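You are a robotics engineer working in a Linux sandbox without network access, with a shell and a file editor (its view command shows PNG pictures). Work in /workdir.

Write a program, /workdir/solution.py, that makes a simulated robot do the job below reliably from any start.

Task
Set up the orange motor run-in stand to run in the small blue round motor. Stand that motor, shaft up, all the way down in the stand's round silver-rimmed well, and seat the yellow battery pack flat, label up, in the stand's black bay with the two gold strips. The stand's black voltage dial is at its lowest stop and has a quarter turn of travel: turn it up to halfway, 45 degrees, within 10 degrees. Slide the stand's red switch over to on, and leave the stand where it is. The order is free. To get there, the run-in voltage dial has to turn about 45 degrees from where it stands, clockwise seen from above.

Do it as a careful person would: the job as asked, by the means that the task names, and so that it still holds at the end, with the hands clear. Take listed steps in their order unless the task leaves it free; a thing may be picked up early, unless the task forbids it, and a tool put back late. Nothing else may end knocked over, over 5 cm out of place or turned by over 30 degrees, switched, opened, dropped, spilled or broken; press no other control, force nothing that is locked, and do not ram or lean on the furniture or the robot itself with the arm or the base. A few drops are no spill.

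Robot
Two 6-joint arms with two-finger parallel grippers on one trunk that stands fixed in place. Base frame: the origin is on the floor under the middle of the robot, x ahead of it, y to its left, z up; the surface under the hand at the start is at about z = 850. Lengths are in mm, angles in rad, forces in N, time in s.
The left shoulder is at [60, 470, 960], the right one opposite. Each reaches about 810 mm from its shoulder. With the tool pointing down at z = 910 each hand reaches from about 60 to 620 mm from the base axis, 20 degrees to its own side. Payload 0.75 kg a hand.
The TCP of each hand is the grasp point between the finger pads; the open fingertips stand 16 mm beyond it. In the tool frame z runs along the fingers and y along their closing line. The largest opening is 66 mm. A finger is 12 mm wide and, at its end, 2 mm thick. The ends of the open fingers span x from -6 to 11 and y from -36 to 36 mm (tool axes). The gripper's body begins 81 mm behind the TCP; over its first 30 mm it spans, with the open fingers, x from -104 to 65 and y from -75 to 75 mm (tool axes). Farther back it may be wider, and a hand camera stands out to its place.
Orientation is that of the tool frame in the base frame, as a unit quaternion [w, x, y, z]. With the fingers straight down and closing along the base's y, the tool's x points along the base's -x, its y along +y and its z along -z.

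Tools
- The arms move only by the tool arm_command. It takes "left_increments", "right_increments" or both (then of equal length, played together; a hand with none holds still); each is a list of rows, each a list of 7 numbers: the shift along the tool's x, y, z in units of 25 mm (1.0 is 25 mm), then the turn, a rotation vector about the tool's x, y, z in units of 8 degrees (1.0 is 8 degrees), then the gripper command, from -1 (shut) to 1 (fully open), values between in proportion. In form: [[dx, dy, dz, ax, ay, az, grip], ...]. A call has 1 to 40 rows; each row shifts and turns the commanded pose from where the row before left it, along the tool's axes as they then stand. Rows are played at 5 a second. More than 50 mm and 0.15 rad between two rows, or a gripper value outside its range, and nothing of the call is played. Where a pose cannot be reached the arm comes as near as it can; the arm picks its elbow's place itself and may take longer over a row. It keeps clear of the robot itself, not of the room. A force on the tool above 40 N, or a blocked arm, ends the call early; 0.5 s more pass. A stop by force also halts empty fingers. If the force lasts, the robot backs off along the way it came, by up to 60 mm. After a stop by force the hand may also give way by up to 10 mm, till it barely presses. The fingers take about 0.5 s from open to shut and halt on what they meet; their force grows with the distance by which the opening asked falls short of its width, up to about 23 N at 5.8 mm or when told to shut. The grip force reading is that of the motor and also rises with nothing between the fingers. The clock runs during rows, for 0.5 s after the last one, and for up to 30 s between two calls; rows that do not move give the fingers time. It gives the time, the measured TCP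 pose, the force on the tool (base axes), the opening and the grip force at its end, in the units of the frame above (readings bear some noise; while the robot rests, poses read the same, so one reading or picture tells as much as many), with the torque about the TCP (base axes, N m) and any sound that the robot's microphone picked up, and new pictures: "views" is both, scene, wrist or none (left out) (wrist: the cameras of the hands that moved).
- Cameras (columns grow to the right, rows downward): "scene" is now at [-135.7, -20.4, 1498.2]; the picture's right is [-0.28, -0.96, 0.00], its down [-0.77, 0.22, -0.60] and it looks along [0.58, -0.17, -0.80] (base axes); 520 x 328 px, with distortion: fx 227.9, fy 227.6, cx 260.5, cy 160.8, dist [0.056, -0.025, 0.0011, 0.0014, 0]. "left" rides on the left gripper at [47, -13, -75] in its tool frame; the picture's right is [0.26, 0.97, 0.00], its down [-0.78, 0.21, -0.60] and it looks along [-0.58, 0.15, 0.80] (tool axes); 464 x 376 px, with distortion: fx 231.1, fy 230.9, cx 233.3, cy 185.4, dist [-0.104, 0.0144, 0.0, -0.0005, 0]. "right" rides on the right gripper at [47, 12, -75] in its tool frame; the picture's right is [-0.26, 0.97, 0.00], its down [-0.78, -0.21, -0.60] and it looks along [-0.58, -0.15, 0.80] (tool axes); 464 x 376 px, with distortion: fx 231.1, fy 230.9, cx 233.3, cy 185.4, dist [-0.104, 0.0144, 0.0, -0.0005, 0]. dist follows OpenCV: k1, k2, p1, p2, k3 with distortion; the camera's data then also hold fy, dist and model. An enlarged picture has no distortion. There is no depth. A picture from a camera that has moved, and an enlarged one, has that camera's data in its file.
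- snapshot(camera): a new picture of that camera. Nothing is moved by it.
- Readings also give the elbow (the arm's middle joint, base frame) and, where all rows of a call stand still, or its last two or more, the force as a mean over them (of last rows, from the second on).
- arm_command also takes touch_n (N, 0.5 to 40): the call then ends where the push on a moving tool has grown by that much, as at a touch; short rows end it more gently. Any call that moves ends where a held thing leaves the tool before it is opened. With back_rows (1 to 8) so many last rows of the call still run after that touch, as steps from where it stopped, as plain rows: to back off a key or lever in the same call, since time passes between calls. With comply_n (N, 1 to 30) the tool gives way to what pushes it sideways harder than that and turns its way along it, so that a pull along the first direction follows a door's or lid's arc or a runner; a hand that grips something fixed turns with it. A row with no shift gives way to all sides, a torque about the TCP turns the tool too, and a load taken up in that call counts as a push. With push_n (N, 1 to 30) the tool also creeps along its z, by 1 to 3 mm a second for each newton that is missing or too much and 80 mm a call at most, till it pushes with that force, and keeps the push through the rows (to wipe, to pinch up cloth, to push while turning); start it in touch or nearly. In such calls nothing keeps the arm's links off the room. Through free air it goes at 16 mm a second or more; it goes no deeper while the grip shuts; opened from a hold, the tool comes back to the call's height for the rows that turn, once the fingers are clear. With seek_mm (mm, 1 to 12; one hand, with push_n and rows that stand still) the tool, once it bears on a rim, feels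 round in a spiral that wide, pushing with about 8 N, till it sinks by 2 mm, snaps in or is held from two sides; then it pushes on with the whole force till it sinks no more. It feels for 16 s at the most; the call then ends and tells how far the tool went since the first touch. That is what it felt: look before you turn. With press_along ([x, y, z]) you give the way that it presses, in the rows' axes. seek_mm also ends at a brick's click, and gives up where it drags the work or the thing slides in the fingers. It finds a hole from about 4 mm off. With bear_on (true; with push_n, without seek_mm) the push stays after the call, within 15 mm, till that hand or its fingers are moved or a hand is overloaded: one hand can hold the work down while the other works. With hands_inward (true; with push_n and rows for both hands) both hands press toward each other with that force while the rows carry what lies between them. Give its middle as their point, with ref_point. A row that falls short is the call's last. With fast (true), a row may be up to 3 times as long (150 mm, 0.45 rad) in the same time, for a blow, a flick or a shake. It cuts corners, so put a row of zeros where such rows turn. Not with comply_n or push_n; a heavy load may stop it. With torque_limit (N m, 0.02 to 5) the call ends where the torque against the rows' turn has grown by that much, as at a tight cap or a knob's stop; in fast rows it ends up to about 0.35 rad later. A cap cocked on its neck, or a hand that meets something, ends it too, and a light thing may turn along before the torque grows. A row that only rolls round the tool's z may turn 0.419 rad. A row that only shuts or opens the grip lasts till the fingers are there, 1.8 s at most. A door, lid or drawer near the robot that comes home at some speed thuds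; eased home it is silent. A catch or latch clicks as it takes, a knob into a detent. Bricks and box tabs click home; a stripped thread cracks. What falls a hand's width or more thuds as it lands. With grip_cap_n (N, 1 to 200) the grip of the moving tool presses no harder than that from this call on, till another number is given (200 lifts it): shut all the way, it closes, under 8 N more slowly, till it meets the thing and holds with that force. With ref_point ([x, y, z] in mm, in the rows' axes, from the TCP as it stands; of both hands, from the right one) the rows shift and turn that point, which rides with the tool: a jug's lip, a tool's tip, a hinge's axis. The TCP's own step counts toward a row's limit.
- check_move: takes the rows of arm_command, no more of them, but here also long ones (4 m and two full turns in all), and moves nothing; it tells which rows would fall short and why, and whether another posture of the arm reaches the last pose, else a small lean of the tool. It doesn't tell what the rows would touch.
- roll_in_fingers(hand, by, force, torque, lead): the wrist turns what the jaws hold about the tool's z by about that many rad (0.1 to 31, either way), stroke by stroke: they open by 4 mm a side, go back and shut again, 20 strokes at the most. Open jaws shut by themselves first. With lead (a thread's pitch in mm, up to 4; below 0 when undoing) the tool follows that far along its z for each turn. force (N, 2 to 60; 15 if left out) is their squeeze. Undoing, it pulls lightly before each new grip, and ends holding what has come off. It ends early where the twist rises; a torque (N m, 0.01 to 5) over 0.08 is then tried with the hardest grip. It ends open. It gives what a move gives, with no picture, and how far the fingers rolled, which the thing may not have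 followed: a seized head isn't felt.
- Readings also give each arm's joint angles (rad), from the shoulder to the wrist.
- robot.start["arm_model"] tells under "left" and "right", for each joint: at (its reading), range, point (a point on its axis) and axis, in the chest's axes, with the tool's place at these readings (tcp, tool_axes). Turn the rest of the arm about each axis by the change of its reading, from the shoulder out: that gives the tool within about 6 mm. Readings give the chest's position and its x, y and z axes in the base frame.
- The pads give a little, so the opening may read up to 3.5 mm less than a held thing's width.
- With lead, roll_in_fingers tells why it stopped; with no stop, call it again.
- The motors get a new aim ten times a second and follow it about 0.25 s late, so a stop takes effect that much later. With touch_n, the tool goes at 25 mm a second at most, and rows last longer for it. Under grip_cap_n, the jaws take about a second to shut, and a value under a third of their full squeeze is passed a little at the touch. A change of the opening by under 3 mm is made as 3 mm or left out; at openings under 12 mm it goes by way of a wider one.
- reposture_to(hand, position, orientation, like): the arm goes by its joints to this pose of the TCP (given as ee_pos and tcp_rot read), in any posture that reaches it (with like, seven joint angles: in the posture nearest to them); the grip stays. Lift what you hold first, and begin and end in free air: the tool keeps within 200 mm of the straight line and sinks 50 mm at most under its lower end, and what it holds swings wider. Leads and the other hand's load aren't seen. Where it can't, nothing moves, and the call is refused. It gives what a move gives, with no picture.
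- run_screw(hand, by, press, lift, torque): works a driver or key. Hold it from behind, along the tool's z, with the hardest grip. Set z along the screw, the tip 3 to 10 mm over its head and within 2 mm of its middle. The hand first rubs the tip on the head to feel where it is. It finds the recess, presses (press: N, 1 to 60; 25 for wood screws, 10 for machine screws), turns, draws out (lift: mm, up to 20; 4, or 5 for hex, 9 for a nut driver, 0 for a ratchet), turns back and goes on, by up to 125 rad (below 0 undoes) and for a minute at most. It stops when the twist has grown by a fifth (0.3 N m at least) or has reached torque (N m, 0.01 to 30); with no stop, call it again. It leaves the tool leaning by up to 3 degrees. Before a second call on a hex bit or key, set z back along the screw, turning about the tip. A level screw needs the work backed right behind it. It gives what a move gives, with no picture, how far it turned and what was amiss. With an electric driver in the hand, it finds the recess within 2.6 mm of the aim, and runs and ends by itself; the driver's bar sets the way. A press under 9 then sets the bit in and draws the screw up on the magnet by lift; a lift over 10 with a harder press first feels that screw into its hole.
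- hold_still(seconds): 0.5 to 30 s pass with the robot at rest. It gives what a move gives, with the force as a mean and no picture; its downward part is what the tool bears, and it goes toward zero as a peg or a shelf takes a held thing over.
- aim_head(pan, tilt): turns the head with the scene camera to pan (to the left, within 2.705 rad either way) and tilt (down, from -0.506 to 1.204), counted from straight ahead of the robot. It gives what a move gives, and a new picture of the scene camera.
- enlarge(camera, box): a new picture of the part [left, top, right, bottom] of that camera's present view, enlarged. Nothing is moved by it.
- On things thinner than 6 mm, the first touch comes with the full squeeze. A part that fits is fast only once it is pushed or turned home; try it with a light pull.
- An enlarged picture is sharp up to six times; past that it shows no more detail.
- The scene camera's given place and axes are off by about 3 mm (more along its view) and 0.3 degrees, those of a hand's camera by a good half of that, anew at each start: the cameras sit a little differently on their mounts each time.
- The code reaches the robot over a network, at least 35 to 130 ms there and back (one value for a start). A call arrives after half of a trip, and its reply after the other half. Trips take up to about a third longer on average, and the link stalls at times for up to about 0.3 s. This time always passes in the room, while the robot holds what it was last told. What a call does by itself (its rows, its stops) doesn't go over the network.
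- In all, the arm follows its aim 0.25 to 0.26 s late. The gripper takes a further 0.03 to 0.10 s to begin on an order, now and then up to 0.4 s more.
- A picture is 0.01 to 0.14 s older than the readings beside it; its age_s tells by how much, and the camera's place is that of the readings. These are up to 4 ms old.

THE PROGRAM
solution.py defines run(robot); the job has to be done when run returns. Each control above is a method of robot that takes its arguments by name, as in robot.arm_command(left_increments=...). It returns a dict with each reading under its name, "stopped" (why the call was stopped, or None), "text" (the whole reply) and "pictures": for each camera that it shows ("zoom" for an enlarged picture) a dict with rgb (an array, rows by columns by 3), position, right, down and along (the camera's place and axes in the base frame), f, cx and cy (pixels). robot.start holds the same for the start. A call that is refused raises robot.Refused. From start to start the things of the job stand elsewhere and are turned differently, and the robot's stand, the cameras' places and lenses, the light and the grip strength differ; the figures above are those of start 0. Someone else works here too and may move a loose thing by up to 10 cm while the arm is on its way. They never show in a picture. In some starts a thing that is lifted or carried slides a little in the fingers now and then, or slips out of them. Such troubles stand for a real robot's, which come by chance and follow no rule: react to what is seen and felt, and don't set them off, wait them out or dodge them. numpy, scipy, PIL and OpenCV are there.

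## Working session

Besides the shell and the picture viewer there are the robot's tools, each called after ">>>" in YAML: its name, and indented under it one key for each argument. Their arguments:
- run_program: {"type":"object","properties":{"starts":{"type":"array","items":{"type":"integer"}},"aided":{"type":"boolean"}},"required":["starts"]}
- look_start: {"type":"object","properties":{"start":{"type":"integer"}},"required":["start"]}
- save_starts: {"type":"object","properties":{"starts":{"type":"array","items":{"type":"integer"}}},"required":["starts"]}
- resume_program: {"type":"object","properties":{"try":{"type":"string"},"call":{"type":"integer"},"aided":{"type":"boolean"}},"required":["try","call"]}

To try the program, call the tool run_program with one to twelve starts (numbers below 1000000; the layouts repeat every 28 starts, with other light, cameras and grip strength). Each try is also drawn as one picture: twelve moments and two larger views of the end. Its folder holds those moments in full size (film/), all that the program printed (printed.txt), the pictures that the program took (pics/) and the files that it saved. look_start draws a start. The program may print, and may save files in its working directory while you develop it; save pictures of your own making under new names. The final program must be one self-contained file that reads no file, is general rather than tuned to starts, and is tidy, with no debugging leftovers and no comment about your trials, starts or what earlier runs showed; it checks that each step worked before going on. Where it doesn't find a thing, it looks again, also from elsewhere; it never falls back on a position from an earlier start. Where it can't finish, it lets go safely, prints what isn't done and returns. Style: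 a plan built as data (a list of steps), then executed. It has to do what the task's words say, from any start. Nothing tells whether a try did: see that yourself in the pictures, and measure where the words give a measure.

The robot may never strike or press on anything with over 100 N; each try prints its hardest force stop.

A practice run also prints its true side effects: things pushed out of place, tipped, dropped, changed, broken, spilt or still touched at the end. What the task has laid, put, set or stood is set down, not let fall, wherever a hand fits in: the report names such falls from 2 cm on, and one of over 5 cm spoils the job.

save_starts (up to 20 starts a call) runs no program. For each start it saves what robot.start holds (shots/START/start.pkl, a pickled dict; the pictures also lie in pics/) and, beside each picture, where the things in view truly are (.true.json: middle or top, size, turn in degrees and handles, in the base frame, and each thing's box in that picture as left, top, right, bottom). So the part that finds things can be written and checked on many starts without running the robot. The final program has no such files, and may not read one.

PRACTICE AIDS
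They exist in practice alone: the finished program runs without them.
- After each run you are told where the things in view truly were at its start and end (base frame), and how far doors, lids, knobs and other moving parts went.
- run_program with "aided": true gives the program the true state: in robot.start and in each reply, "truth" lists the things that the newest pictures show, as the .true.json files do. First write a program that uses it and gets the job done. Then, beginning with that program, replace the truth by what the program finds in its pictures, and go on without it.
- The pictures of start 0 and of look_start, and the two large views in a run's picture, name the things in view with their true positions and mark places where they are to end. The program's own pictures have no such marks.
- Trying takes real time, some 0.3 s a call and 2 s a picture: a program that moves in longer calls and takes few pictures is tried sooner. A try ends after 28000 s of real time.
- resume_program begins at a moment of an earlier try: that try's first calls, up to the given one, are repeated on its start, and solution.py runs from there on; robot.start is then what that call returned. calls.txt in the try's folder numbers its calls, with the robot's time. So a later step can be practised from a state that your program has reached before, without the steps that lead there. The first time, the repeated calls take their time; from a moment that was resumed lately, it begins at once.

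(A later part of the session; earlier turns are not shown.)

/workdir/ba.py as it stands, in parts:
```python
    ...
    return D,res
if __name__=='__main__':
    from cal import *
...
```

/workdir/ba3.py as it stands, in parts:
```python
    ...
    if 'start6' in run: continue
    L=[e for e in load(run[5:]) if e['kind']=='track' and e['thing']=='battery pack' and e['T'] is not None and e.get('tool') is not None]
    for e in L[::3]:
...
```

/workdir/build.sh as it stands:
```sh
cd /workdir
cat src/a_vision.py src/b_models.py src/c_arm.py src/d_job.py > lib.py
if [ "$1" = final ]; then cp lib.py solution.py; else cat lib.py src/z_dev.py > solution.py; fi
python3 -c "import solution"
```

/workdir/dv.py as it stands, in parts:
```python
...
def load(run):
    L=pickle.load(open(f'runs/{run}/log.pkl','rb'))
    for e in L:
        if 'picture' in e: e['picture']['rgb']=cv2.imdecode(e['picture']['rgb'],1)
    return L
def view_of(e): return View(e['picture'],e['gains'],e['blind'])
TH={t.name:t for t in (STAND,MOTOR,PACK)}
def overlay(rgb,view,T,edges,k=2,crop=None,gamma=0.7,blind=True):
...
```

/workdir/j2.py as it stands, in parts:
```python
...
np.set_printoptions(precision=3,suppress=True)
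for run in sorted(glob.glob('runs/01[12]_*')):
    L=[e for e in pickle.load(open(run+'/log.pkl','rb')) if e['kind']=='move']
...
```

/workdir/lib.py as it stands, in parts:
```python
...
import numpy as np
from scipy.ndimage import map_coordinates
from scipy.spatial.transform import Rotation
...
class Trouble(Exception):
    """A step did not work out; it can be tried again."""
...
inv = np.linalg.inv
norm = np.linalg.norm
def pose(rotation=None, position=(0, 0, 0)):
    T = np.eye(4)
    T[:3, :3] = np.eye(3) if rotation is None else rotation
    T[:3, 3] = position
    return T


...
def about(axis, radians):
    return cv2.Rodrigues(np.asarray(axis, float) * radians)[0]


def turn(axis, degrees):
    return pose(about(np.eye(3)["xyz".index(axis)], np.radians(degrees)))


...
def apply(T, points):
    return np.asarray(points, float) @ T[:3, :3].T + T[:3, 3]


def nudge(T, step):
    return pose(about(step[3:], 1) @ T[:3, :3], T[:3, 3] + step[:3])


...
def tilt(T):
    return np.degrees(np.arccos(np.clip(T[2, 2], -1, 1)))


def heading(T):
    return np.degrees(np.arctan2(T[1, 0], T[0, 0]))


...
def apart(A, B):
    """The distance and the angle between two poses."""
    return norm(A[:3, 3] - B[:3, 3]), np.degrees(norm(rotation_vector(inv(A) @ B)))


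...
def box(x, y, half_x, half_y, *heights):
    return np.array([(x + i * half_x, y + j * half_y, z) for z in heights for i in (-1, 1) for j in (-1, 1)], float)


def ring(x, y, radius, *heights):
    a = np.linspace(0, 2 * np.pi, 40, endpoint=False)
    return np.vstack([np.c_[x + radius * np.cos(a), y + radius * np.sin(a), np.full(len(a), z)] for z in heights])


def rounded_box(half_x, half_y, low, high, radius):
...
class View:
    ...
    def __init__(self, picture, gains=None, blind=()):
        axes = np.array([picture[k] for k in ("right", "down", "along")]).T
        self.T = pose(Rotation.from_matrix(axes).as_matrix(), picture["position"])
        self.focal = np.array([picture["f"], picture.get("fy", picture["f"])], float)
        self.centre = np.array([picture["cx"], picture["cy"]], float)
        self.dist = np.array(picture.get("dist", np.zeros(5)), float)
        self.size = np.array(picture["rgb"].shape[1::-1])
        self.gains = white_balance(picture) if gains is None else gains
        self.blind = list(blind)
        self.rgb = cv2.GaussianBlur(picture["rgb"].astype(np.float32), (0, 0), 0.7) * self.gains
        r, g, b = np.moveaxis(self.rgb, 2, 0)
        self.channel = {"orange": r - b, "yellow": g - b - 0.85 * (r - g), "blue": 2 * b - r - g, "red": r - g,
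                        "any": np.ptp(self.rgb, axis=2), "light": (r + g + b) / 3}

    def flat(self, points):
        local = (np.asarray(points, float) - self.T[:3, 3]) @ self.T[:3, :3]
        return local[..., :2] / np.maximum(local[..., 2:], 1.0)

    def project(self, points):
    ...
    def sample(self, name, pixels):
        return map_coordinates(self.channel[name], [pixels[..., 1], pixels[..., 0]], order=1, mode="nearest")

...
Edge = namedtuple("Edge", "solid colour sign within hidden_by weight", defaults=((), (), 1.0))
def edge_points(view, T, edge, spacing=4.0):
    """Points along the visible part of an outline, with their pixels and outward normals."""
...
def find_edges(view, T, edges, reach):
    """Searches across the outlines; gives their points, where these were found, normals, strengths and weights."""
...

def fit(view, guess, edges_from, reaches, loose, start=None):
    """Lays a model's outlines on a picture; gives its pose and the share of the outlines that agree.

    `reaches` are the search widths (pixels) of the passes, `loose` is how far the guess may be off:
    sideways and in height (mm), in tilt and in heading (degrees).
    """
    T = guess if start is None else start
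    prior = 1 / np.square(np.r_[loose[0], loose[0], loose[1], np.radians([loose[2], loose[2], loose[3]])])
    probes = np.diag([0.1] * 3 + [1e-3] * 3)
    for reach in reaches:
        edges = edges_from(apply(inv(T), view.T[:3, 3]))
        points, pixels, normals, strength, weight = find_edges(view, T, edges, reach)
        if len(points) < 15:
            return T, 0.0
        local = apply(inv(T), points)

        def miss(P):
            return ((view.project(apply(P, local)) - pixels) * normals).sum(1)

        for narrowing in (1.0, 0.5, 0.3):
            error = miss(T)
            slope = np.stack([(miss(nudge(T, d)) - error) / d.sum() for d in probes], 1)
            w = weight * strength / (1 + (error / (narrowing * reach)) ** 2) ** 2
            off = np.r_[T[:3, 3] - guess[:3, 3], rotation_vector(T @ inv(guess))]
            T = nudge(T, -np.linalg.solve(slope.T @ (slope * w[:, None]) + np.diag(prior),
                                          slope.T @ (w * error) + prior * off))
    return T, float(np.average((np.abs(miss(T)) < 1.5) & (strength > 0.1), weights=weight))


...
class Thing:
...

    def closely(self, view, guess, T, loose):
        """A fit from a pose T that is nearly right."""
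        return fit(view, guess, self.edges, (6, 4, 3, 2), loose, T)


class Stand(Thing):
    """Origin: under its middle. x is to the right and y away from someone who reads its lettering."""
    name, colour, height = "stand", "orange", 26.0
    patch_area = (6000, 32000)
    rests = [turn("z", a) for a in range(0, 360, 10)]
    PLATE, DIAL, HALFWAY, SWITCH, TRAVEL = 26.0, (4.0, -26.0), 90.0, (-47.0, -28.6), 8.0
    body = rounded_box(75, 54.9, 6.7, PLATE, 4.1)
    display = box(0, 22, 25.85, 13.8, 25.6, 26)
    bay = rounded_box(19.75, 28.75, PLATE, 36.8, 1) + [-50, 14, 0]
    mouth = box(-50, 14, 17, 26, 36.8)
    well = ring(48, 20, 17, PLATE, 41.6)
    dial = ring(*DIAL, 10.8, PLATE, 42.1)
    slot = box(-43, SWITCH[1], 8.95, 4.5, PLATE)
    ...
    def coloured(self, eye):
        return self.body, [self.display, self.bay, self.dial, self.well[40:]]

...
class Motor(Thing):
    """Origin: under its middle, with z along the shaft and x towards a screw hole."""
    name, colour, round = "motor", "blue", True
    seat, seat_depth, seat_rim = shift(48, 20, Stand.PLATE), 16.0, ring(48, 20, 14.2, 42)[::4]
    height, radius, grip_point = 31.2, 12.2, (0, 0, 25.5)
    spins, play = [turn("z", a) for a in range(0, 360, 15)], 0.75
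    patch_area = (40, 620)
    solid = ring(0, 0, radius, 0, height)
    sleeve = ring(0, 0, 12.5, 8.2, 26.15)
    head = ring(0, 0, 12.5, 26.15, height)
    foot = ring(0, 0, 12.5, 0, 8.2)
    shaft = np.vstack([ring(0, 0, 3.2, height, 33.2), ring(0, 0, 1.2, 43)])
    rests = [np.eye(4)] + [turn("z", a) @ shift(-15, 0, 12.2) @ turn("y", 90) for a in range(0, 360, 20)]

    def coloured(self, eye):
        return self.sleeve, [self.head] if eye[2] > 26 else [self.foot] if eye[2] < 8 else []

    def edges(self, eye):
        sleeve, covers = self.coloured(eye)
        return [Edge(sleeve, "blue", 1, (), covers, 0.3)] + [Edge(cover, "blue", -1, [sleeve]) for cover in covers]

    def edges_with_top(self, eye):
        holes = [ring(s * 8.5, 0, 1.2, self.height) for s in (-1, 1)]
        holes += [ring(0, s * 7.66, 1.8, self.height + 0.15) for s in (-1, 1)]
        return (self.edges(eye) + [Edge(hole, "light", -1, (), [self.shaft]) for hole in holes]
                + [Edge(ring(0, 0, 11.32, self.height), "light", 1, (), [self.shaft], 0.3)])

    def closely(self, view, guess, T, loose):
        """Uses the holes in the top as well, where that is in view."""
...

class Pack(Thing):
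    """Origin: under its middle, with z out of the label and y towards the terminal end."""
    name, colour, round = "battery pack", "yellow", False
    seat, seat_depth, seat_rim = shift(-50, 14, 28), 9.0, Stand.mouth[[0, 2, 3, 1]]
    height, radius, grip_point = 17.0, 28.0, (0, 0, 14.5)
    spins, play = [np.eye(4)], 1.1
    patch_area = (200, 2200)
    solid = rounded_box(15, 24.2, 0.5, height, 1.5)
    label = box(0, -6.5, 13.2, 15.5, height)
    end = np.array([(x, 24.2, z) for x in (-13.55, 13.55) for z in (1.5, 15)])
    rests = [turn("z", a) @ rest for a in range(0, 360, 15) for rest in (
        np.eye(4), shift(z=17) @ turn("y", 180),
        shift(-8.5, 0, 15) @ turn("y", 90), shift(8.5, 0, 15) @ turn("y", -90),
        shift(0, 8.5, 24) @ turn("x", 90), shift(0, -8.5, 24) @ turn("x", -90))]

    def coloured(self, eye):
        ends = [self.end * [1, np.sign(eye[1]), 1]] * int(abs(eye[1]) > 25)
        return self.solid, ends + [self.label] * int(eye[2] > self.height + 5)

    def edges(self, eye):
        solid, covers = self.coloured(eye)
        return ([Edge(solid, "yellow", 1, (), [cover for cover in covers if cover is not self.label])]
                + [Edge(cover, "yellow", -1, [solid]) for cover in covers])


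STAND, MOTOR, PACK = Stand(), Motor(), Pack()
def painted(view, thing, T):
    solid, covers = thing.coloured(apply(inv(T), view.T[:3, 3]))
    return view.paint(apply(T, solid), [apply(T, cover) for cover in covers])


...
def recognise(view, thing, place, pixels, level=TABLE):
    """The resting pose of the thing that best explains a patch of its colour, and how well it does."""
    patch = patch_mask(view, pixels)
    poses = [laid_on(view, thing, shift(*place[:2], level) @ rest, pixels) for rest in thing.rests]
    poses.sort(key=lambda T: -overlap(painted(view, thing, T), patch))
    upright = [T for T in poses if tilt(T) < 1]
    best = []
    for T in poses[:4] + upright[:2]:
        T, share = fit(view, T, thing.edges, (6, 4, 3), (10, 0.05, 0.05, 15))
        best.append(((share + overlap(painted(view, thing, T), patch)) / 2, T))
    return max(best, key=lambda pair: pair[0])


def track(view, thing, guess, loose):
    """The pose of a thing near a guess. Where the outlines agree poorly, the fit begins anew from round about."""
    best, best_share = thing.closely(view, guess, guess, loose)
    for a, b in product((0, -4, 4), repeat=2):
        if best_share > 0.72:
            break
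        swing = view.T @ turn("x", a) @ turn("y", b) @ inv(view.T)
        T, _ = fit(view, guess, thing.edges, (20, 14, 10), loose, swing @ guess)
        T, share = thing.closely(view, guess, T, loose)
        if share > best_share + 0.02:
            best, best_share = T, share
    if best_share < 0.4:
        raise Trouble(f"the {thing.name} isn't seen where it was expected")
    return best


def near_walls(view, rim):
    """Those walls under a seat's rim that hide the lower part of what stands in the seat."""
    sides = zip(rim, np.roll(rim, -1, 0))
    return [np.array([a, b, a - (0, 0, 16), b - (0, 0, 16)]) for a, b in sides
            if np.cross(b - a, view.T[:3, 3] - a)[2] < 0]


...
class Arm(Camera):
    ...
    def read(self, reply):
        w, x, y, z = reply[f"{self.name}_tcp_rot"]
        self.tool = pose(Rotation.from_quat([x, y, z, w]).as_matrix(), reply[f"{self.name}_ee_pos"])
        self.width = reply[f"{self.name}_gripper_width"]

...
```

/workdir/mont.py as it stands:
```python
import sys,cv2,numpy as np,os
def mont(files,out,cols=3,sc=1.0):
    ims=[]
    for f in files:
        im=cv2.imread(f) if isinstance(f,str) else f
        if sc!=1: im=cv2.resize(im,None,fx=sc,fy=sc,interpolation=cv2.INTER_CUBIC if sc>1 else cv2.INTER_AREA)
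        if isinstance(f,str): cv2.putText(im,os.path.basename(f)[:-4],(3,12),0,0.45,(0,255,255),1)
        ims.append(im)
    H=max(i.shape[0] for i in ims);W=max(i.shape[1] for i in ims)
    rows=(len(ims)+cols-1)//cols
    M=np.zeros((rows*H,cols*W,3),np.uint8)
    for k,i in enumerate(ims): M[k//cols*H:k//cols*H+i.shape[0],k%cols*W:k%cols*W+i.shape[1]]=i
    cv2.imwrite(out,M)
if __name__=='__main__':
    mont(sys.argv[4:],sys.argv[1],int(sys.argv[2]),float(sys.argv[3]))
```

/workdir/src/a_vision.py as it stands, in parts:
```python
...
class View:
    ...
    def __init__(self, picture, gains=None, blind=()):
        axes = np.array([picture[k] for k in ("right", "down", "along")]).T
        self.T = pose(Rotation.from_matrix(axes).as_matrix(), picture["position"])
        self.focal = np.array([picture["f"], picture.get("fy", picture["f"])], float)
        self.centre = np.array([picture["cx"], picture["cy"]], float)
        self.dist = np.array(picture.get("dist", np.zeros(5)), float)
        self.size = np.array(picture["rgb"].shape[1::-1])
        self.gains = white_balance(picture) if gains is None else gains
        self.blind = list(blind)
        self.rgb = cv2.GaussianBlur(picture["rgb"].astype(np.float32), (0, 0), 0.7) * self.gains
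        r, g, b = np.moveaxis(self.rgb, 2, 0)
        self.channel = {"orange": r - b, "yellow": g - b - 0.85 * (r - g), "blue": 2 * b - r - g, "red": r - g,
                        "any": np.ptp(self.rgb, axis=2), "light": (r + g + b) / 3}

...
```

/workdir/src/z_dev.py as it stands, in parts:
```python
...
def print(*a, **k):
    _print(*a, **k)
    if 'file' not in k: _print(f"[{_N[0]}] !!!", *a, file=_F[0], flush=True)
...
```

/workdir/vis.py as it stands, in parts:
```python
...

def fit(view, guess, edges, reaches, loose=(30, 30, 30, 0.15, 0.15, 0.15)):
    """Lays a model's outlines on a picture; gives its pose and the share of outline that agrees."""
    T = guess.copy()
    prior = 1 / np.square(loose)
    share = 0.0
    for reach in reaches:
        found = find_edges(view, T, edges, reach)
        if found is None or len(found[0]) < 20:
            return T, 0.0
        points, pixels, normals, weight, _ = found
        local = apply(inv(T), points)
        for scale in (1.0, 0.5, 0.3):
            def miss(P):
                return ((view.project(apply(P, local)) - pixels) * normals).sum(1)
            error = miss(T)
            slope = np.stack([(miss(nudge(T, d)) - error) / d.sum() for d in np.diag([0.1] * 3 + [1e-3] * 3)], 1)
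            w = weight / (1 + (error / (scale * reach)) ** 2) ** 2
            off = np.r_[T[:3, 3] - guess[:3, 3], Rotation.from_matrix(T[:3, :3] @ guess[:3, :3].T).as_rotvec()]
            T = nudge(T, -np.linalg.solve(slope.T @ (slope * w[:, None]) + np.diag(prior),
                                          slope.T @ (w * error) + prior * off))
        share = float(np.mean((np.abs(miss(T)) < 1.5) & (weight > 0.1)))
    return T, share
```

```bash
cd /workdir && cp -r src src_v1 && python3 - <<'E'
import re
p='src/a_vision.py'; s=open(p).read()
s=s.replace('''                        "any": np.ptp(self.rgb, axis=2), "light": (r + g + b) / 3}
''','''                        "any": np.ptp(self.rgb, axis=2), "light": (r + g + b) / 3}
        self.channel["yellow in any light"] = 100 * self.channel["yellow"] / (self.channel["light"] + 25)
''')
s=s.replace('''    for reach in reaches:
        edges = edges_from(apply(inv(T), view.T[:3, 3]))
        points,''','''    for reach in reaches:
        points,''')
s=s.replace('def fit(view, guess, edges_from, reaches','def fit(view, guess, edges, reaches')
s=s.replace('''    return T, float(np.average((np.abs(miss(T)) < 1.5) & (strength > 0.1), weights=weight))''','''    return T, float(np.average((np.abs(miss(T)) < 1.5) * np.minimum(3 * strength, 1), weights=weight))


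def swung(view, guess, edges, most=6.0):
    """The poses, as if the camera had swung by `most` degrees at most, in which the outlines meet the most edges."""
    steps = np.arange(-1, 1.001, 3 / (np.radians(most) * view.focal[0]))
    grid = np.stack(np.meshgrid(steps, steps, [-0.6, 0, 0.6]), -1) * np.radians(most)
    swings = Rotation.from_rotvec(grid.reshape(-1, 3) @ view.T[:3, :3].T).as_matrix()
    eye, score = view.T[:3, 3], np.zeros(len(swings))
    for edge in edges:
        points, _, normals = edge_points(view, guess, edge, 8.0)
        pixels = view.project((points - eye) @ swings.transpose(0, 2, 1) + eye)
        x, y = np.moveaxis(np.clip(np.round(pixels), 0, view.size - 1).astype(int), -1, 0)
        down, right = np.gradient(cv2.GaussianBlur(view.channel[edge.colour], (0, 0), 2.5))
        drop = -edge.sign * (right[y, x] * normals[:, 0] + down[y, x] * normals[:, 1])
        score += edge.weight * np.tanh(drop / 4).sum(1)
    peaks = np.nonzero(score == maximum_filter(score.reshape(grid.shape[:3]), 5).ravel())[0]
    return [pose(swings[k], eye - swings[k] @ eye) @ guess for k in peaks[np.argsort(-score[peaks])[:3]]]''')
s=s.replace('from scipy.ndimage import map_coordinates','from scipy.ndimage import map_coordinates, maximum_filter')
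s=s.replace('''    def flat(self, points):''','''    def eye(self, T):
        """The camera's place in the frame T."""
        return apply(inv(T), self.T[:3, 3])

    def flat(self, points):''')
open(p,'w').write(s)

p='src/b_models.py'; s=open(p).read()
s=s.replace('return fit(view, guess, self.edges, (6, 4, 3, 2), loose, T)','return fit(view, guess, self.edges(view.eye(guess)), (6, 4, 3, 2), loose, T)')
a=s.index('    def edges_with_top'); b=s.index('class Pack')
s=s[:a]+'''    def closely(self, view, guess, T, loose):
        """Where the top is in view, its vents and screw holes tell which way the terminals point."""
        eye = view.eye(guess)
        if eye[2] < self.height + 0.2 * norm(eye):
            return super().closely(view, guess, T, loose)
        edges = self.edges(eye) + [Edge(hole, "light", -1, (), [self.shaft]) for hole in self.holes]
        edges.append(Edge(ring(0, 0, 11.32, self.height), "light", 1, (), [self.shaft], 0.3))
        angles = np.arange(0, 90, 2)
        holes = np.array([hole.mean(0) for hole in self.holes])
        light = view.sample("light", view.project([apply(T @ turn("z", a), holes) for a in angles]))
        darkest = angles[np.argmin(light.sum(1))]
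        spins = [turn("z", darkest), turn("z", darkest - 90)]
        return max((fit(view, guess @ spin, edges, (8, 5, 3, 2), (*loose[:3], 20), T @ spin) for spin in spins),
                   key=lambda found: found[1])


'''+s[b:]
s=s.replace('with z along the shaft and x towards a screw hole','with z along the shaft and x towards a terminal, which has to meet a pad in the well')
s=s.replace('''    spins, play = [turn("z", a) for a in range(0, 360, 15)], 0.75
''','''    spins, play = [np.eye(4), turn("z", 180)], 0.9
''')
s=s.replace('''    shaft = np.vstack(''','''    holes = [ring(7.66, 0, 1.8, height + 0.15), ring(-7.66, 0, 1.8, height + 0.15),
             ring(0, 8.5, 1.2, height), ring(0, -8.5, 1.2, height)]
    shaft = np.vstack(''')
s=s.replace('spins, play = [np.eye(4)], 1.1','spins, play = [np.eye(4)], 1.3')
s=s.replace('rounded_box(15, 24.2, 0.5, height, 1.5)','rounded_box(15, 24.05, 0.4, height, 1.45)')
s=s.replace('label = box(0, -6.5, 13.2, 15.5, height)','label = box(0, -6.58, 13.25, 15.58, height)')
s=s.replace('end = np.array([(x, 24.2, z) for x in (-13.55, 13.55)','end = np.array([(x, 24.1, z) for x in (-13.5, 13.5)')
s=s.replace('''        return ([Edge(solid, "yellow", 1, (), [cover for cover in covers if cover is not self.label])]
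                + [Edge(cover, "yellow", -1, [solid]) for cover in covers])''','''        return [Edge(solid, "yellow in any light", 1)] + [Edge(cover, "yellow in any light", -1) for cover in covers]''')
s=s.replace('thing.coloured(apply(inv(T), view.T[:3, 3]))','thing.coloured(view.eye(T))')
s=s.replace('fit(view, T, thing.edges, (6, 4, 3)','fit(view, T, thing.edges(view.eye(T)), (6, 4, 3)')
a=s.index('def track('); b=s.index('def near_walls')
s=s[:a]+'''def track(view, thing, guess, loose):
    """The pose of a thing near a guess. Where the outlines agree poorly, the fit begins anew from round about."""
    best, best_share = thing.closely(view, guess, guess, loose)
    edges = thing.edges(view.eye(guess))
    for start in swung(view, guess, edges) if best_share < 0.8 else []:
        T, share = thing.closely(view, guess, fit(view, guess, edges, (12, 8), loose, start)[0], loose)
        if share > best_share + 0.02:
            best, best_share = T, share
    if best_share < 0.4:
        raise Trouble(f"the {thing.name} isn't seen where it was expected")
    return best


'''+s[b:]
open(p,'w').write(s)
E
sh build.sh
cat > t6.py <<'E'
# robustness of track on logged pictures, from perturbed guesses
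from dv import *
import lib,sys,time
name=sys.argv[1]; th=[t for t in TH.values() if t.name.startswith(name)][0]; step=int(sys.argv[2])
rng=np.random.default_rng(0); bad=[]
sh=[]
old=th.closely
def cl(*a):
    T,s=old(*a); sh.append(s); return T,s
th.closely=cl
for run in sorted(sum([glob.glob('runs/'+g+'*') for g in sys.argv[3:]],[])):
    L=[e for e in load(run[5:]) if e['kind']=='track' and e['thing']==th.name]
    S=[];ok=0;n=0;t0=time.time()
    for e in L[::step]:
        v=view_of(e); sh.clear()
        try: R=track(v,th,e['guess'],e['loose'])
        except Trouble: S.append(-max(sh)); continue
        S.append(max(sh))
        for k in range(3):
            sw=v.T@pose(about(np.radians(rng.normal(0,2,3)),1),rng.normal(0,2.5,3))@inv(v.T)
            g=sw@R; n+=1; sh.clear()
            try: T=track(v,th,g,(8,8,3,6))
            except Trouble: T=None
            d=(99,99) if T is None else (apart(T,R)[0],min(apart(T@s,R)[1] for s in getattr(th,'spins',[np.eye(4)])))
            if d[0]<2.5 and d[1]<4: ok+=1
            else: bad.append((run[5:],e['n'],round(d[0],1),round(d[1],1),round(max(sh),2),round(S[-1],2)))
    print(run[5:],f'{ok}/{n}',' '.join('%d'%(100*s) for s in S),'%.0fs'%(time.time()-t0))
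for b in bad[:25]: print(*b)
E
python3 t6.py batt 3 011 012
```

```text
011_start14 22/24 89 85 83 80 84 80 89 94 3s
011_start20 21/21 73 62 76 63 77 82 89 4s
011_start4 21/21 77 76 76 67 74 83 95 4s
012_start1 13/18 59 74 71 86 90 84 3s
012_start2 15/15 97 100 86 94 98 2s
012_start3 15/15 -12 65 69 71 81 74 3s
012_start5 21/24 74 83 78 82 81 89 91 87 4s
012_start6 34/39 56 54 60 77 77 68 77 65 68 71 63 70 68 6s
012_start7 15/15 79 81 76 82 82 2s
011_start14 198 6.8 0.8 0.91 0.95
011_start14 198 10.5 1.5 0.91 0.95
012_start1 66 0.6 4.1 0.76 0.59
012_start1 66 0.6 4.1 0.76 0.59
012_start1 66 0.6 4.1 0.76 0.59
012_start1 158 4.1 1.1 0.89 0.84
012_start1 158 7.8 2.7 0.92 0.84
012_start5 189 4.6 4.9 0.86 0.87
012_start5 189 6.6 5.0 0.87 0.87
012_start5 189 5.5 4.9 0.87 0.87
012_start6 156 8.6 0.7 0.41 0.68
012_start6 183 2.1 4.1 0.7 0.71
012_start6 183 2.0 4.2 0.7 0.71
012_start6 183 1.9 4.4 0.52 0.71
012_start6 192 3.3 7.1 0.46 0.69
```

```bash
cd /workdir && cat > q6.py <<'E'
from dv import *
import sys
def show(e,k=2,half=125):
    v=view_of(e); th=TH[e['thing']]
    try: T=track(v,th,e['guess'],e['loose'])
    except Trouble: T=e['guess']
    im=overlay(e['picture']['rgb'],v,None,None,k,gamma=0.6)
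    pts,px,nr,st,w=find_edges(v,T,th.edges(v.eye(T)),2); q=v.project(pts); m=np.abs(((q-px)*nr).sum(1))
    for a,b,c in zip(q,m,st): cv2.circle(im,tuple(np.round((a+.5)*k-.5).astype(int).tolist()),2,(0,200,0) if b<1.5 and c>.3 else (255,0,0) if c<=.3 else (0,0,255),-1)
    c=np.clip(q.mean(0).astype(int),half,v.size-half)
    return im[(c[1]-half)*k:(c[1]+half)*k,(c[0]-half)*k:(c[0]+half)*k]
if __name__=='__main__':
    name=sys.argv[1]; ims=[]
    for a in sys.argv[2:]:
        run,i=a.split(':'); L=[e for e in load(run) if e['kind']=='track' and e['thing'].startswith(name)]
        ims.append(show(L[int(i)] if not i.startswith('+') else [e for e in L if e['n']==int(i)][0]))
    mont(ims,'v/a.png',3,0.9)
E
python3 q6.py batt 012_start1:0 011_start20:3 012_start3:3 012_start6:3 012_start6:9 012_start7:6
```

```text
(no output)
```

View /workdir/v/a.png

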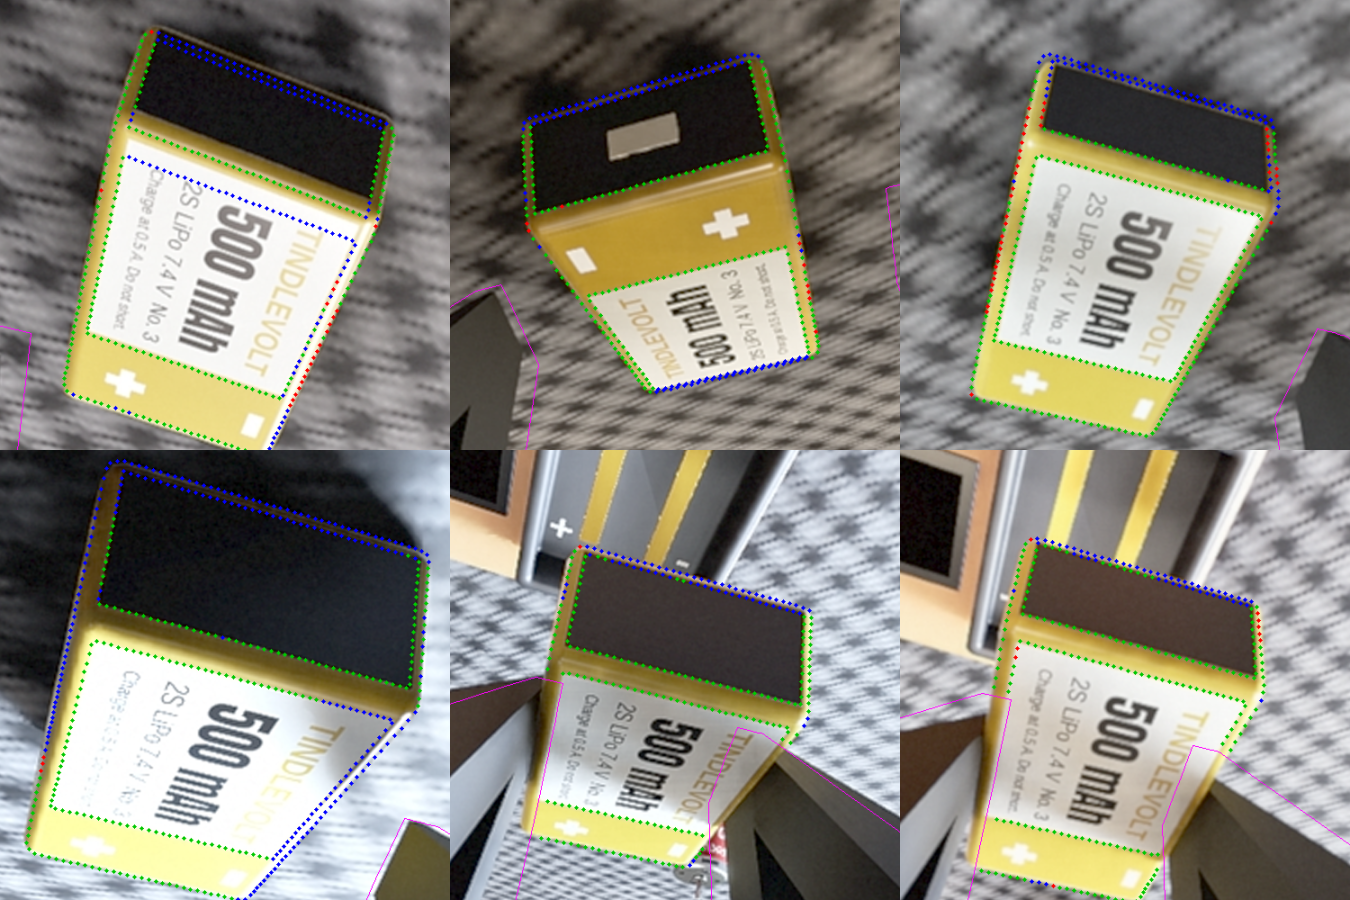

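```bash
cd /workdir && cat > t7.py <<'E'
from dv import *
import sys,lib
data=[]
for run in sorted(glob.glob('runs/01[12]_*')):
    L=[e for e in load(run[5:]) if e['kind']=='track' and e['thing']=='battery pack' and e.get('tool') is not None and e['T'] is not None and not('start6' in run and (e['n']>141 or e['n']<92))]
    for e in L:
        v=view_of(e); v.channel['log']=30*np.log(v.channel['light']+8); v.channel['logb']=30*np.log(v.rgb[...,2]+12); e['v']=v
    data.append((run,L))
Y='yellow in any light'
def mk(kind):
    def edges(eye):
        s,c=PACK.coloured(eye); E=[Edge(s,Y,1)]
        for q in c:
            lab=q is PACK.label
            if kind==0: E+=[Edge(q,Y,-1)]
            if kind==1: E+=[Edge(q,Y,-1) if lab else Edge(q,'log',-1)]
            if kind==2: E+=[Edge(q,Y,-1,weight=.5),Edge(q,'log',1 if lab else -1,weight=.5)]
            if kind==3: E+=[Edge(q,'logb',1) if lab else Edge(q,'log',-1)]
            if kind==4: E+=[Edge(q,Y,-1,weight=.5),Edge(q,'logb',1,weight=.5)] if lab else [Edge(q,'log',-1)]
        return E
    return edges
rng=np.random.default_rng(1)
for kind in range(5):
    PACK.edges=mk(kind); SH=[]; dev=[]; rep=[]; tz=[]
    for run,L in data:
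        H=[]
        for e in L:
            v=e['v']; T,s=PACK.closely(v,e['guess'],e['T'],e['loose']); T,s=PACK.closely(v,e['guess'],T,e['loose']); SH.append(s)
            g=nudge(T,np.r_[rng.normal(0,1.0,3),np.radians(rng.normal(0,2,3))]); T2=track(v,PACK,g,e['loose']); rep.append(apart(T,T2))
            if e['loose'][0]==3: H.append((e['n'],inv(e['tool'])@T))
            elif e['loose'][0]==8: tz.append((T[2,3]-850,tilt(T)))
        dev+=[apart(a[1],b[1]) for a,b in zip(H,H[1:]) if b[0]-a[0]<5]
    print(kind,'share',np.percentile(SH,[0,10,50]),'inhand',np.percentile(dev,[50,90],axis=0).T.ravel(),'repeat',np.percentile(rep,[50,90,100],axis=0).T.ravel(),'z,tilt',np.mean(tz,0),np.std(tz,0))
E
python3 t7.py
```

```text
0 share [0.53 0.66 0.81] inhand [0.51 1.18 0.27 0.98] repeat [0.02 0.15 7.85 0.04 0.21 2.37] z,tilt [0.66 1.94] [2.24 0.94]
1 share [0.59 0.73 0.85] inhand [0.49 1.17 0.3  0.91] repeat [0.01 0.15 5.73 0.03 0.19 2.28] z,tilt [0.59 1.93] [2.31 1.06]
2 share [0.45 0.65 0.77] inhand [0.55 1.32 0.3  1.02] repeat [0.02 0.21 7.51 0.04 0.28 2.32] z,tilt [0.57 1.88] [2.27 0.95]
3 share [0.51 0.72 0.84] inhand [0.51 1.14 0.33 0.91] repeat [0.01 0.27 7.41 0.03 0.48 2.74] z,tilt [0.55 1.9 ] [2.28 1.03]
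4 share [0.51 0.74 0.84] inhand [0.51 1.16 0.3  0.88] repeat [0.01 0.18 7.45 0.03 0.28 3.67] z,tilt [0.56 1.89] [2.29 1.  ]
```

```bash
cd /workdir && python3 - <<'E'
p='src/a_vision.py'; s=open(p).read()
s=s.replace('''                        "any": np.ptp(self.rgb, axis=2), "light": (r + g + b) / 3}
        self.channel["yellow in any light"] = 100 * self.channel["yellow"] / (self.channel["light"] + 25)
''','''                        "any": np.ptp(self.rgb, axis=2), "light": light, "log light": 30 * np.log(light + 8)}
        self.channel["yellow per light"] = 100 * self.channel["yellow"] / (light + 25)
''')
s=s.replace('''        r, g, b = np.moveaxis(self.rgb, 2, 0)
''','''        r, g, b = np.moveaxis(self.rgb, 2, 0)
        light = (r + g + b) / 3
''')
open(p,'w').write(s)
p='src/b_models.py'; s=open(p).read()
s=s.replace('''        return [Edge(solid, "yellow in any light", 1)] + [Edge(cover, "yellow in any light", -1) for cover in covers]''','''        return [Edge(solid, "yellow per light", 1)] + [
            Edge(cover, "yellow per light" if cover is self.label else "log light", -1) for cover in covers]''')
open(p,'w').write(s)
E
sh build.sh; python3 t6.py batt 1 011 012 | cut -c1-170;  python3 t6.py motor 2 011 012 | cut -c1-170
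```

```text
011_start14 61/63 96 -5 77 93 89 86 85 87 88 90 90 90 90 90 85 85 88 91 92 96 85 96 8s
011_start20 57/60 79 79 71 73 71 71 79 83 74 72 72 83 79 79 81 82 84 84 88 92 9s
011_start4 57/60 81 88 86 84 83 75 80 79 80 77 72 75 82 81 85 86 84 92 97 98 9s
012_start1 46/48 81 49 79 79 78 78 77 75 85 87 87 92 91 99 94 84 7s
012_start2 44/45 97 99 99 99 99 99 86 88 91 94 93 98 98 93 94 6s
012_start3 46/48 -10 69 75 78 80 82 81 75 82 79 81 81 81 91 95 87 84 7s
012_start5 63/66 85 89 91 83 83 81 81 85 85 86 86 78 82 83 85 90 91 89 90 91 86 85 8s
012_start6 68/117 67 60 68 59 69 70 69 69 74 82 85 87 83 88 69 70 69 87 85 86 86 47 51 47 48 49 49 46 50 49 44 44 49 53 50 49 44 94 84 16s
012_start7 42/45 83 87 91 85 83 73 81 79 78 80 83 88 92 85 73 6s
011_start14 198 10.5 1.4 0.91 0.96
011_start14 198 5.4 0.4 0.92 0.96
011_start20 187 4.5 1.1 0.96 0.92
011_start20 187 9.1 1.5 0.99 0.92
011_start20 187 5.1 1.3 0.96 0.92
011_start4 188 4.6 0.4 1.0 0.98
011_start4 188 3.3 0.4 1.0 0.98
011_start4 188 3.3 0.3 1.0 0.98
012_start1 158 3.7 1.6 0.83 0.84
012_start1 158 5.0 1.4 0.88 0.84
012_start2 203 10.0 1.5 1.0 0.94
012_start3 187 2.8 3.1 0.93 0.84
012_start3 187 9.5 3.6 0.98 0.84
012_start5 189 5.9 4.7 0.88 0.86
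012_start5 189 4.1 4.7 0.86 0.86
012_start5 189 1.9 5.1 0.87 0.86
012_start6 126 4.4 2.6 0.75 0.7
012_start6 147 99 99 0.37 0.48
012_start6 147 99 99 0.35 0.48
012_start6 147 99 99 0.31 0.48
012_start6 150 99 99 0.37 0.51
012_start6 150 99 99 0.3 0.51
012_start6 150 99 99 0.37 0.51
012_start6 153 99 99 0.36 0.47
012_start6 153 99 99 0.35 0.47
011_start14 21/24 96 95 91 89 87 92 85 97 6s
011_start20 23/24 96 87 85 95 88 86 91 95 6s
011_start4 22/24 95 97 92 93 89 89 91 97 6s
012_start1 24/24 98 99 94 96 95 95 92 88 6s
012_start2 42/42 96 95 93 90 90 87 86 84 84 85 88 86 82 93 10s
012_start3 30/30 93 93 88 95 95 92 92 94 91 95 8s
012_start5 24/24 95 97 93 94 93 88 88 93 7s
012_start6 37/48 93 92 87 91 88 88 87 84 0 48 61 47 51 46 44 44 90 15s
012_start7 24/24 84 90 91 90 90 95 93 82 7s
011_start14 49 21.8 64.8 0.55 0.85
011_start14 197 3.9 2.8 0.97 0.97
011_start14 197 5.9 4.1 0.98 0.97
011_start20 186 3.8 8.1 0.86 0.96
011_start4 57 4.7 8.9 0.6 0.97
011_start4 57 4.7 8.9 0.6 0.97
012_start6 56 5.4 12.6 0.63 0.85
012_start6 56 5.4 12.5 0.61 0.85
012_start6 56 5.7 12.2 0.62 0.85
012_start6 305 9.0 75.4 0.47 0.47
012_start6 305 7.6 61.8 0.46 0.47
012_start6 305 7.5 61.9 0.47 0.47
012_start6 311 2.0 68.2 0.49 0.52
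012_start6 371 3.4 3.5 0.44 0.44
012_start6 371 3.3 3.6 0.44 0.44
012_start6 389 3.4 1.3 0.9 0.91
012_start6 389 6.4 4.8 0.91 0.91
```

```bash
cd /workdir && python3 q6.py batt 012_start1:0 012_start1:1 012_start6:+126 && grep "track batt" runs/012_start1/dev.txt | head -4
```

```text
[66]   track battery max 0.56 of 10 [342.4 158.9 838.4] tilt 9.3 hd -57.3 d [ 10.9   9.8 -11.6]
[69]   track battery max 0.42 of 10 [321.4 149.1 854.4] tilt 4.2 hd -58.2 d [-21.   -9.8  16. ]
[72]   track battery [0.73] [319.4 146.7 856.5] tilt 3.0 hd -58.0 d [-2.  -2.4  2.1]
[75]   track battery [0.74] [319.2 147.5 855.7] tilt 3.2 hd -58.1 d [-0.2  0.8 -0.9]
```

View /workdir/v/a.png

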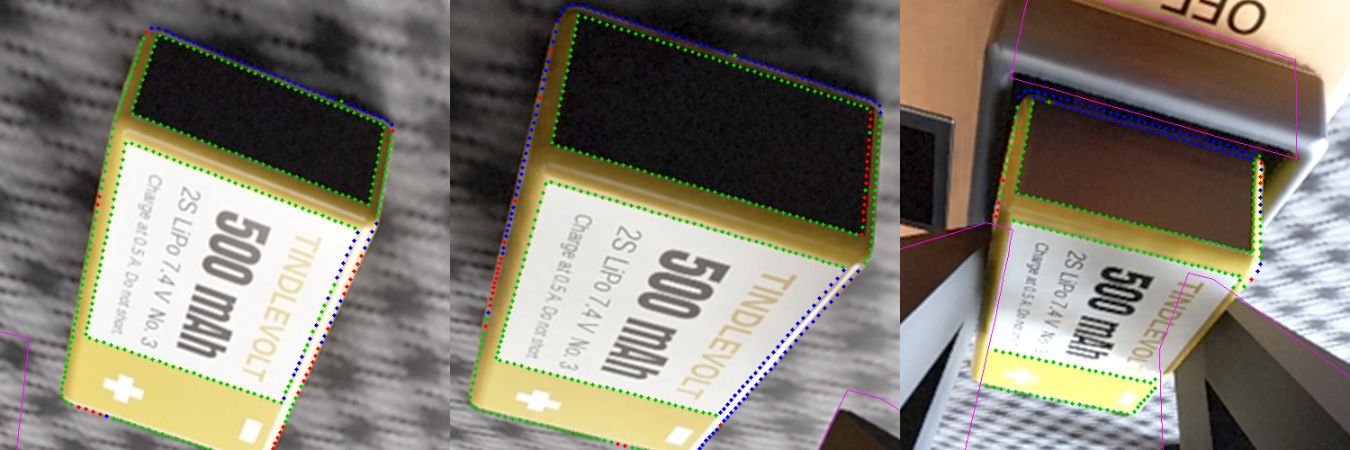

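```bash
cd /workdir && cat > t8.py <<'E'
from dv import *
import lib,re
sh=[]
of=lib.fit
def f(*a):
    r=of(*a); sh.append((r[1],heading(r[0]))); return r
lib.fit=f
w=lambda a:(a+90)%180-90
for run in sorted(glob.glob('runs/01[012]_*')):
    k=int(run.split('start')[1]); yaw=[t for t in json.load(open(f'shots/{k}/pics/000_scene.true.json'))['things'] if t['name']=='brushed motor' and t['centre'][1]<-100]
    yaw=yaw[0]['yaw'] if yaw else np.nan
    L=[e for e in load(run[5:]) if e.get('thing')=='motor' and e['T'] is not None and tilt(e['T'])<10 and (e['kind']=='track' or e['score']>.7)]
    out=[]
    for e in L[:3]+L[6:7]+L[-4:]:
        v=view_of(e); sh.clear(); T,s=MOTOR.closely(v,e['T'],e['T'],(3,3,3,90))
        out.append('%s%d %4.0f %2d/%2d'%(e['kind'][0],e['n'],w(heading(T)-(yaw if T[2,3]<865 else 90)),100*max(sh)[0],100*min(sh)[0]))
    print(run[9:],' | '.join(out))
E
python3 t8.py
```

```text
start0 r8   89 94/81 | t11  -89 95/74 | t14  -89 94/73 | t27   -2 95/70 | t55  -82 87/61 | t58  -82 87/56 | t62  -81 95/68 | t162  -83 95/80
start4 r9  -90 96/78 | t12   88 92/65 | t15   88 90/65 | t28  -47 88/58 | t59   46 91/62 | t62   46 92/61 | t65   46 90/57 | t69   45 96/65
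start14 r8  -90 98/80 | t11  -88 96/74 | t14  -88 96/74 | t27   -2 80/57 | t46   29 89/69 | t49   29 85/62 | t53   29 91/67 | t197   27 97/83
start20 r8  -89 92/81 | t11   87 96/74 | t14   87 95/74 | t27   14 89/71 | t46   -0 86/66 | t49   -0 91/70 | t53   -0 94/68 | t186    4 95/83
start4 r9  -90 95/77 | t12   88 95/70 | t15   88 96/70 | t28  -47 92/60 | t50  -73 91/58 | t53  -74 91/54 | t57  -73 97/66 | t187  -70 95/77
start1 r8  -90 96/78 | t11   87 99/77 | t14   87 98/77 | t26   88 92/74 | t49    3 92/68 | t52    3 94/64 | t56    3 88/64 | t157    8 95/80
start2 r9  -90 95/73 | t12  -88 96/75 | r26  -79 95/81 | t38  -78 92/72 | t97  -78 82/57 | t100  -78 82/54 | t104  -77 93/65 | t202  -80 94/81
start3 r9  -89 95/88 | t12   88 93/69 | t15   87 94/68 | t28    8 89/62 | t62   39 91/63 | t65   40 92/61 | t69   40 95/67 | t186   43 97/87
start5 r8  -90 97/72 | t11  -86 95/73 | t14  -86 96/71 | t26  -86 95/72 | t49  -82 88/66 | t52  -82 90/62 | t56  -80 93/67 | t188  -82 95/83
start6 r9  -90 92/82 | t12   89 93/69 | t15   89 94/71 | t28  -68 93/66 | t302  -45 56/51 | t305  -45 45/44 | t308  -69 35/32 | t389  -40 90/75
start7 r11  -90 92/85 | t14  -88 84/64 | t17  -88 89/69 | t30   39 89/69 | t52  -79 93/69 | t55  -79 89/61 | t59  -79 82/60 | t159  -80 93/83
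```

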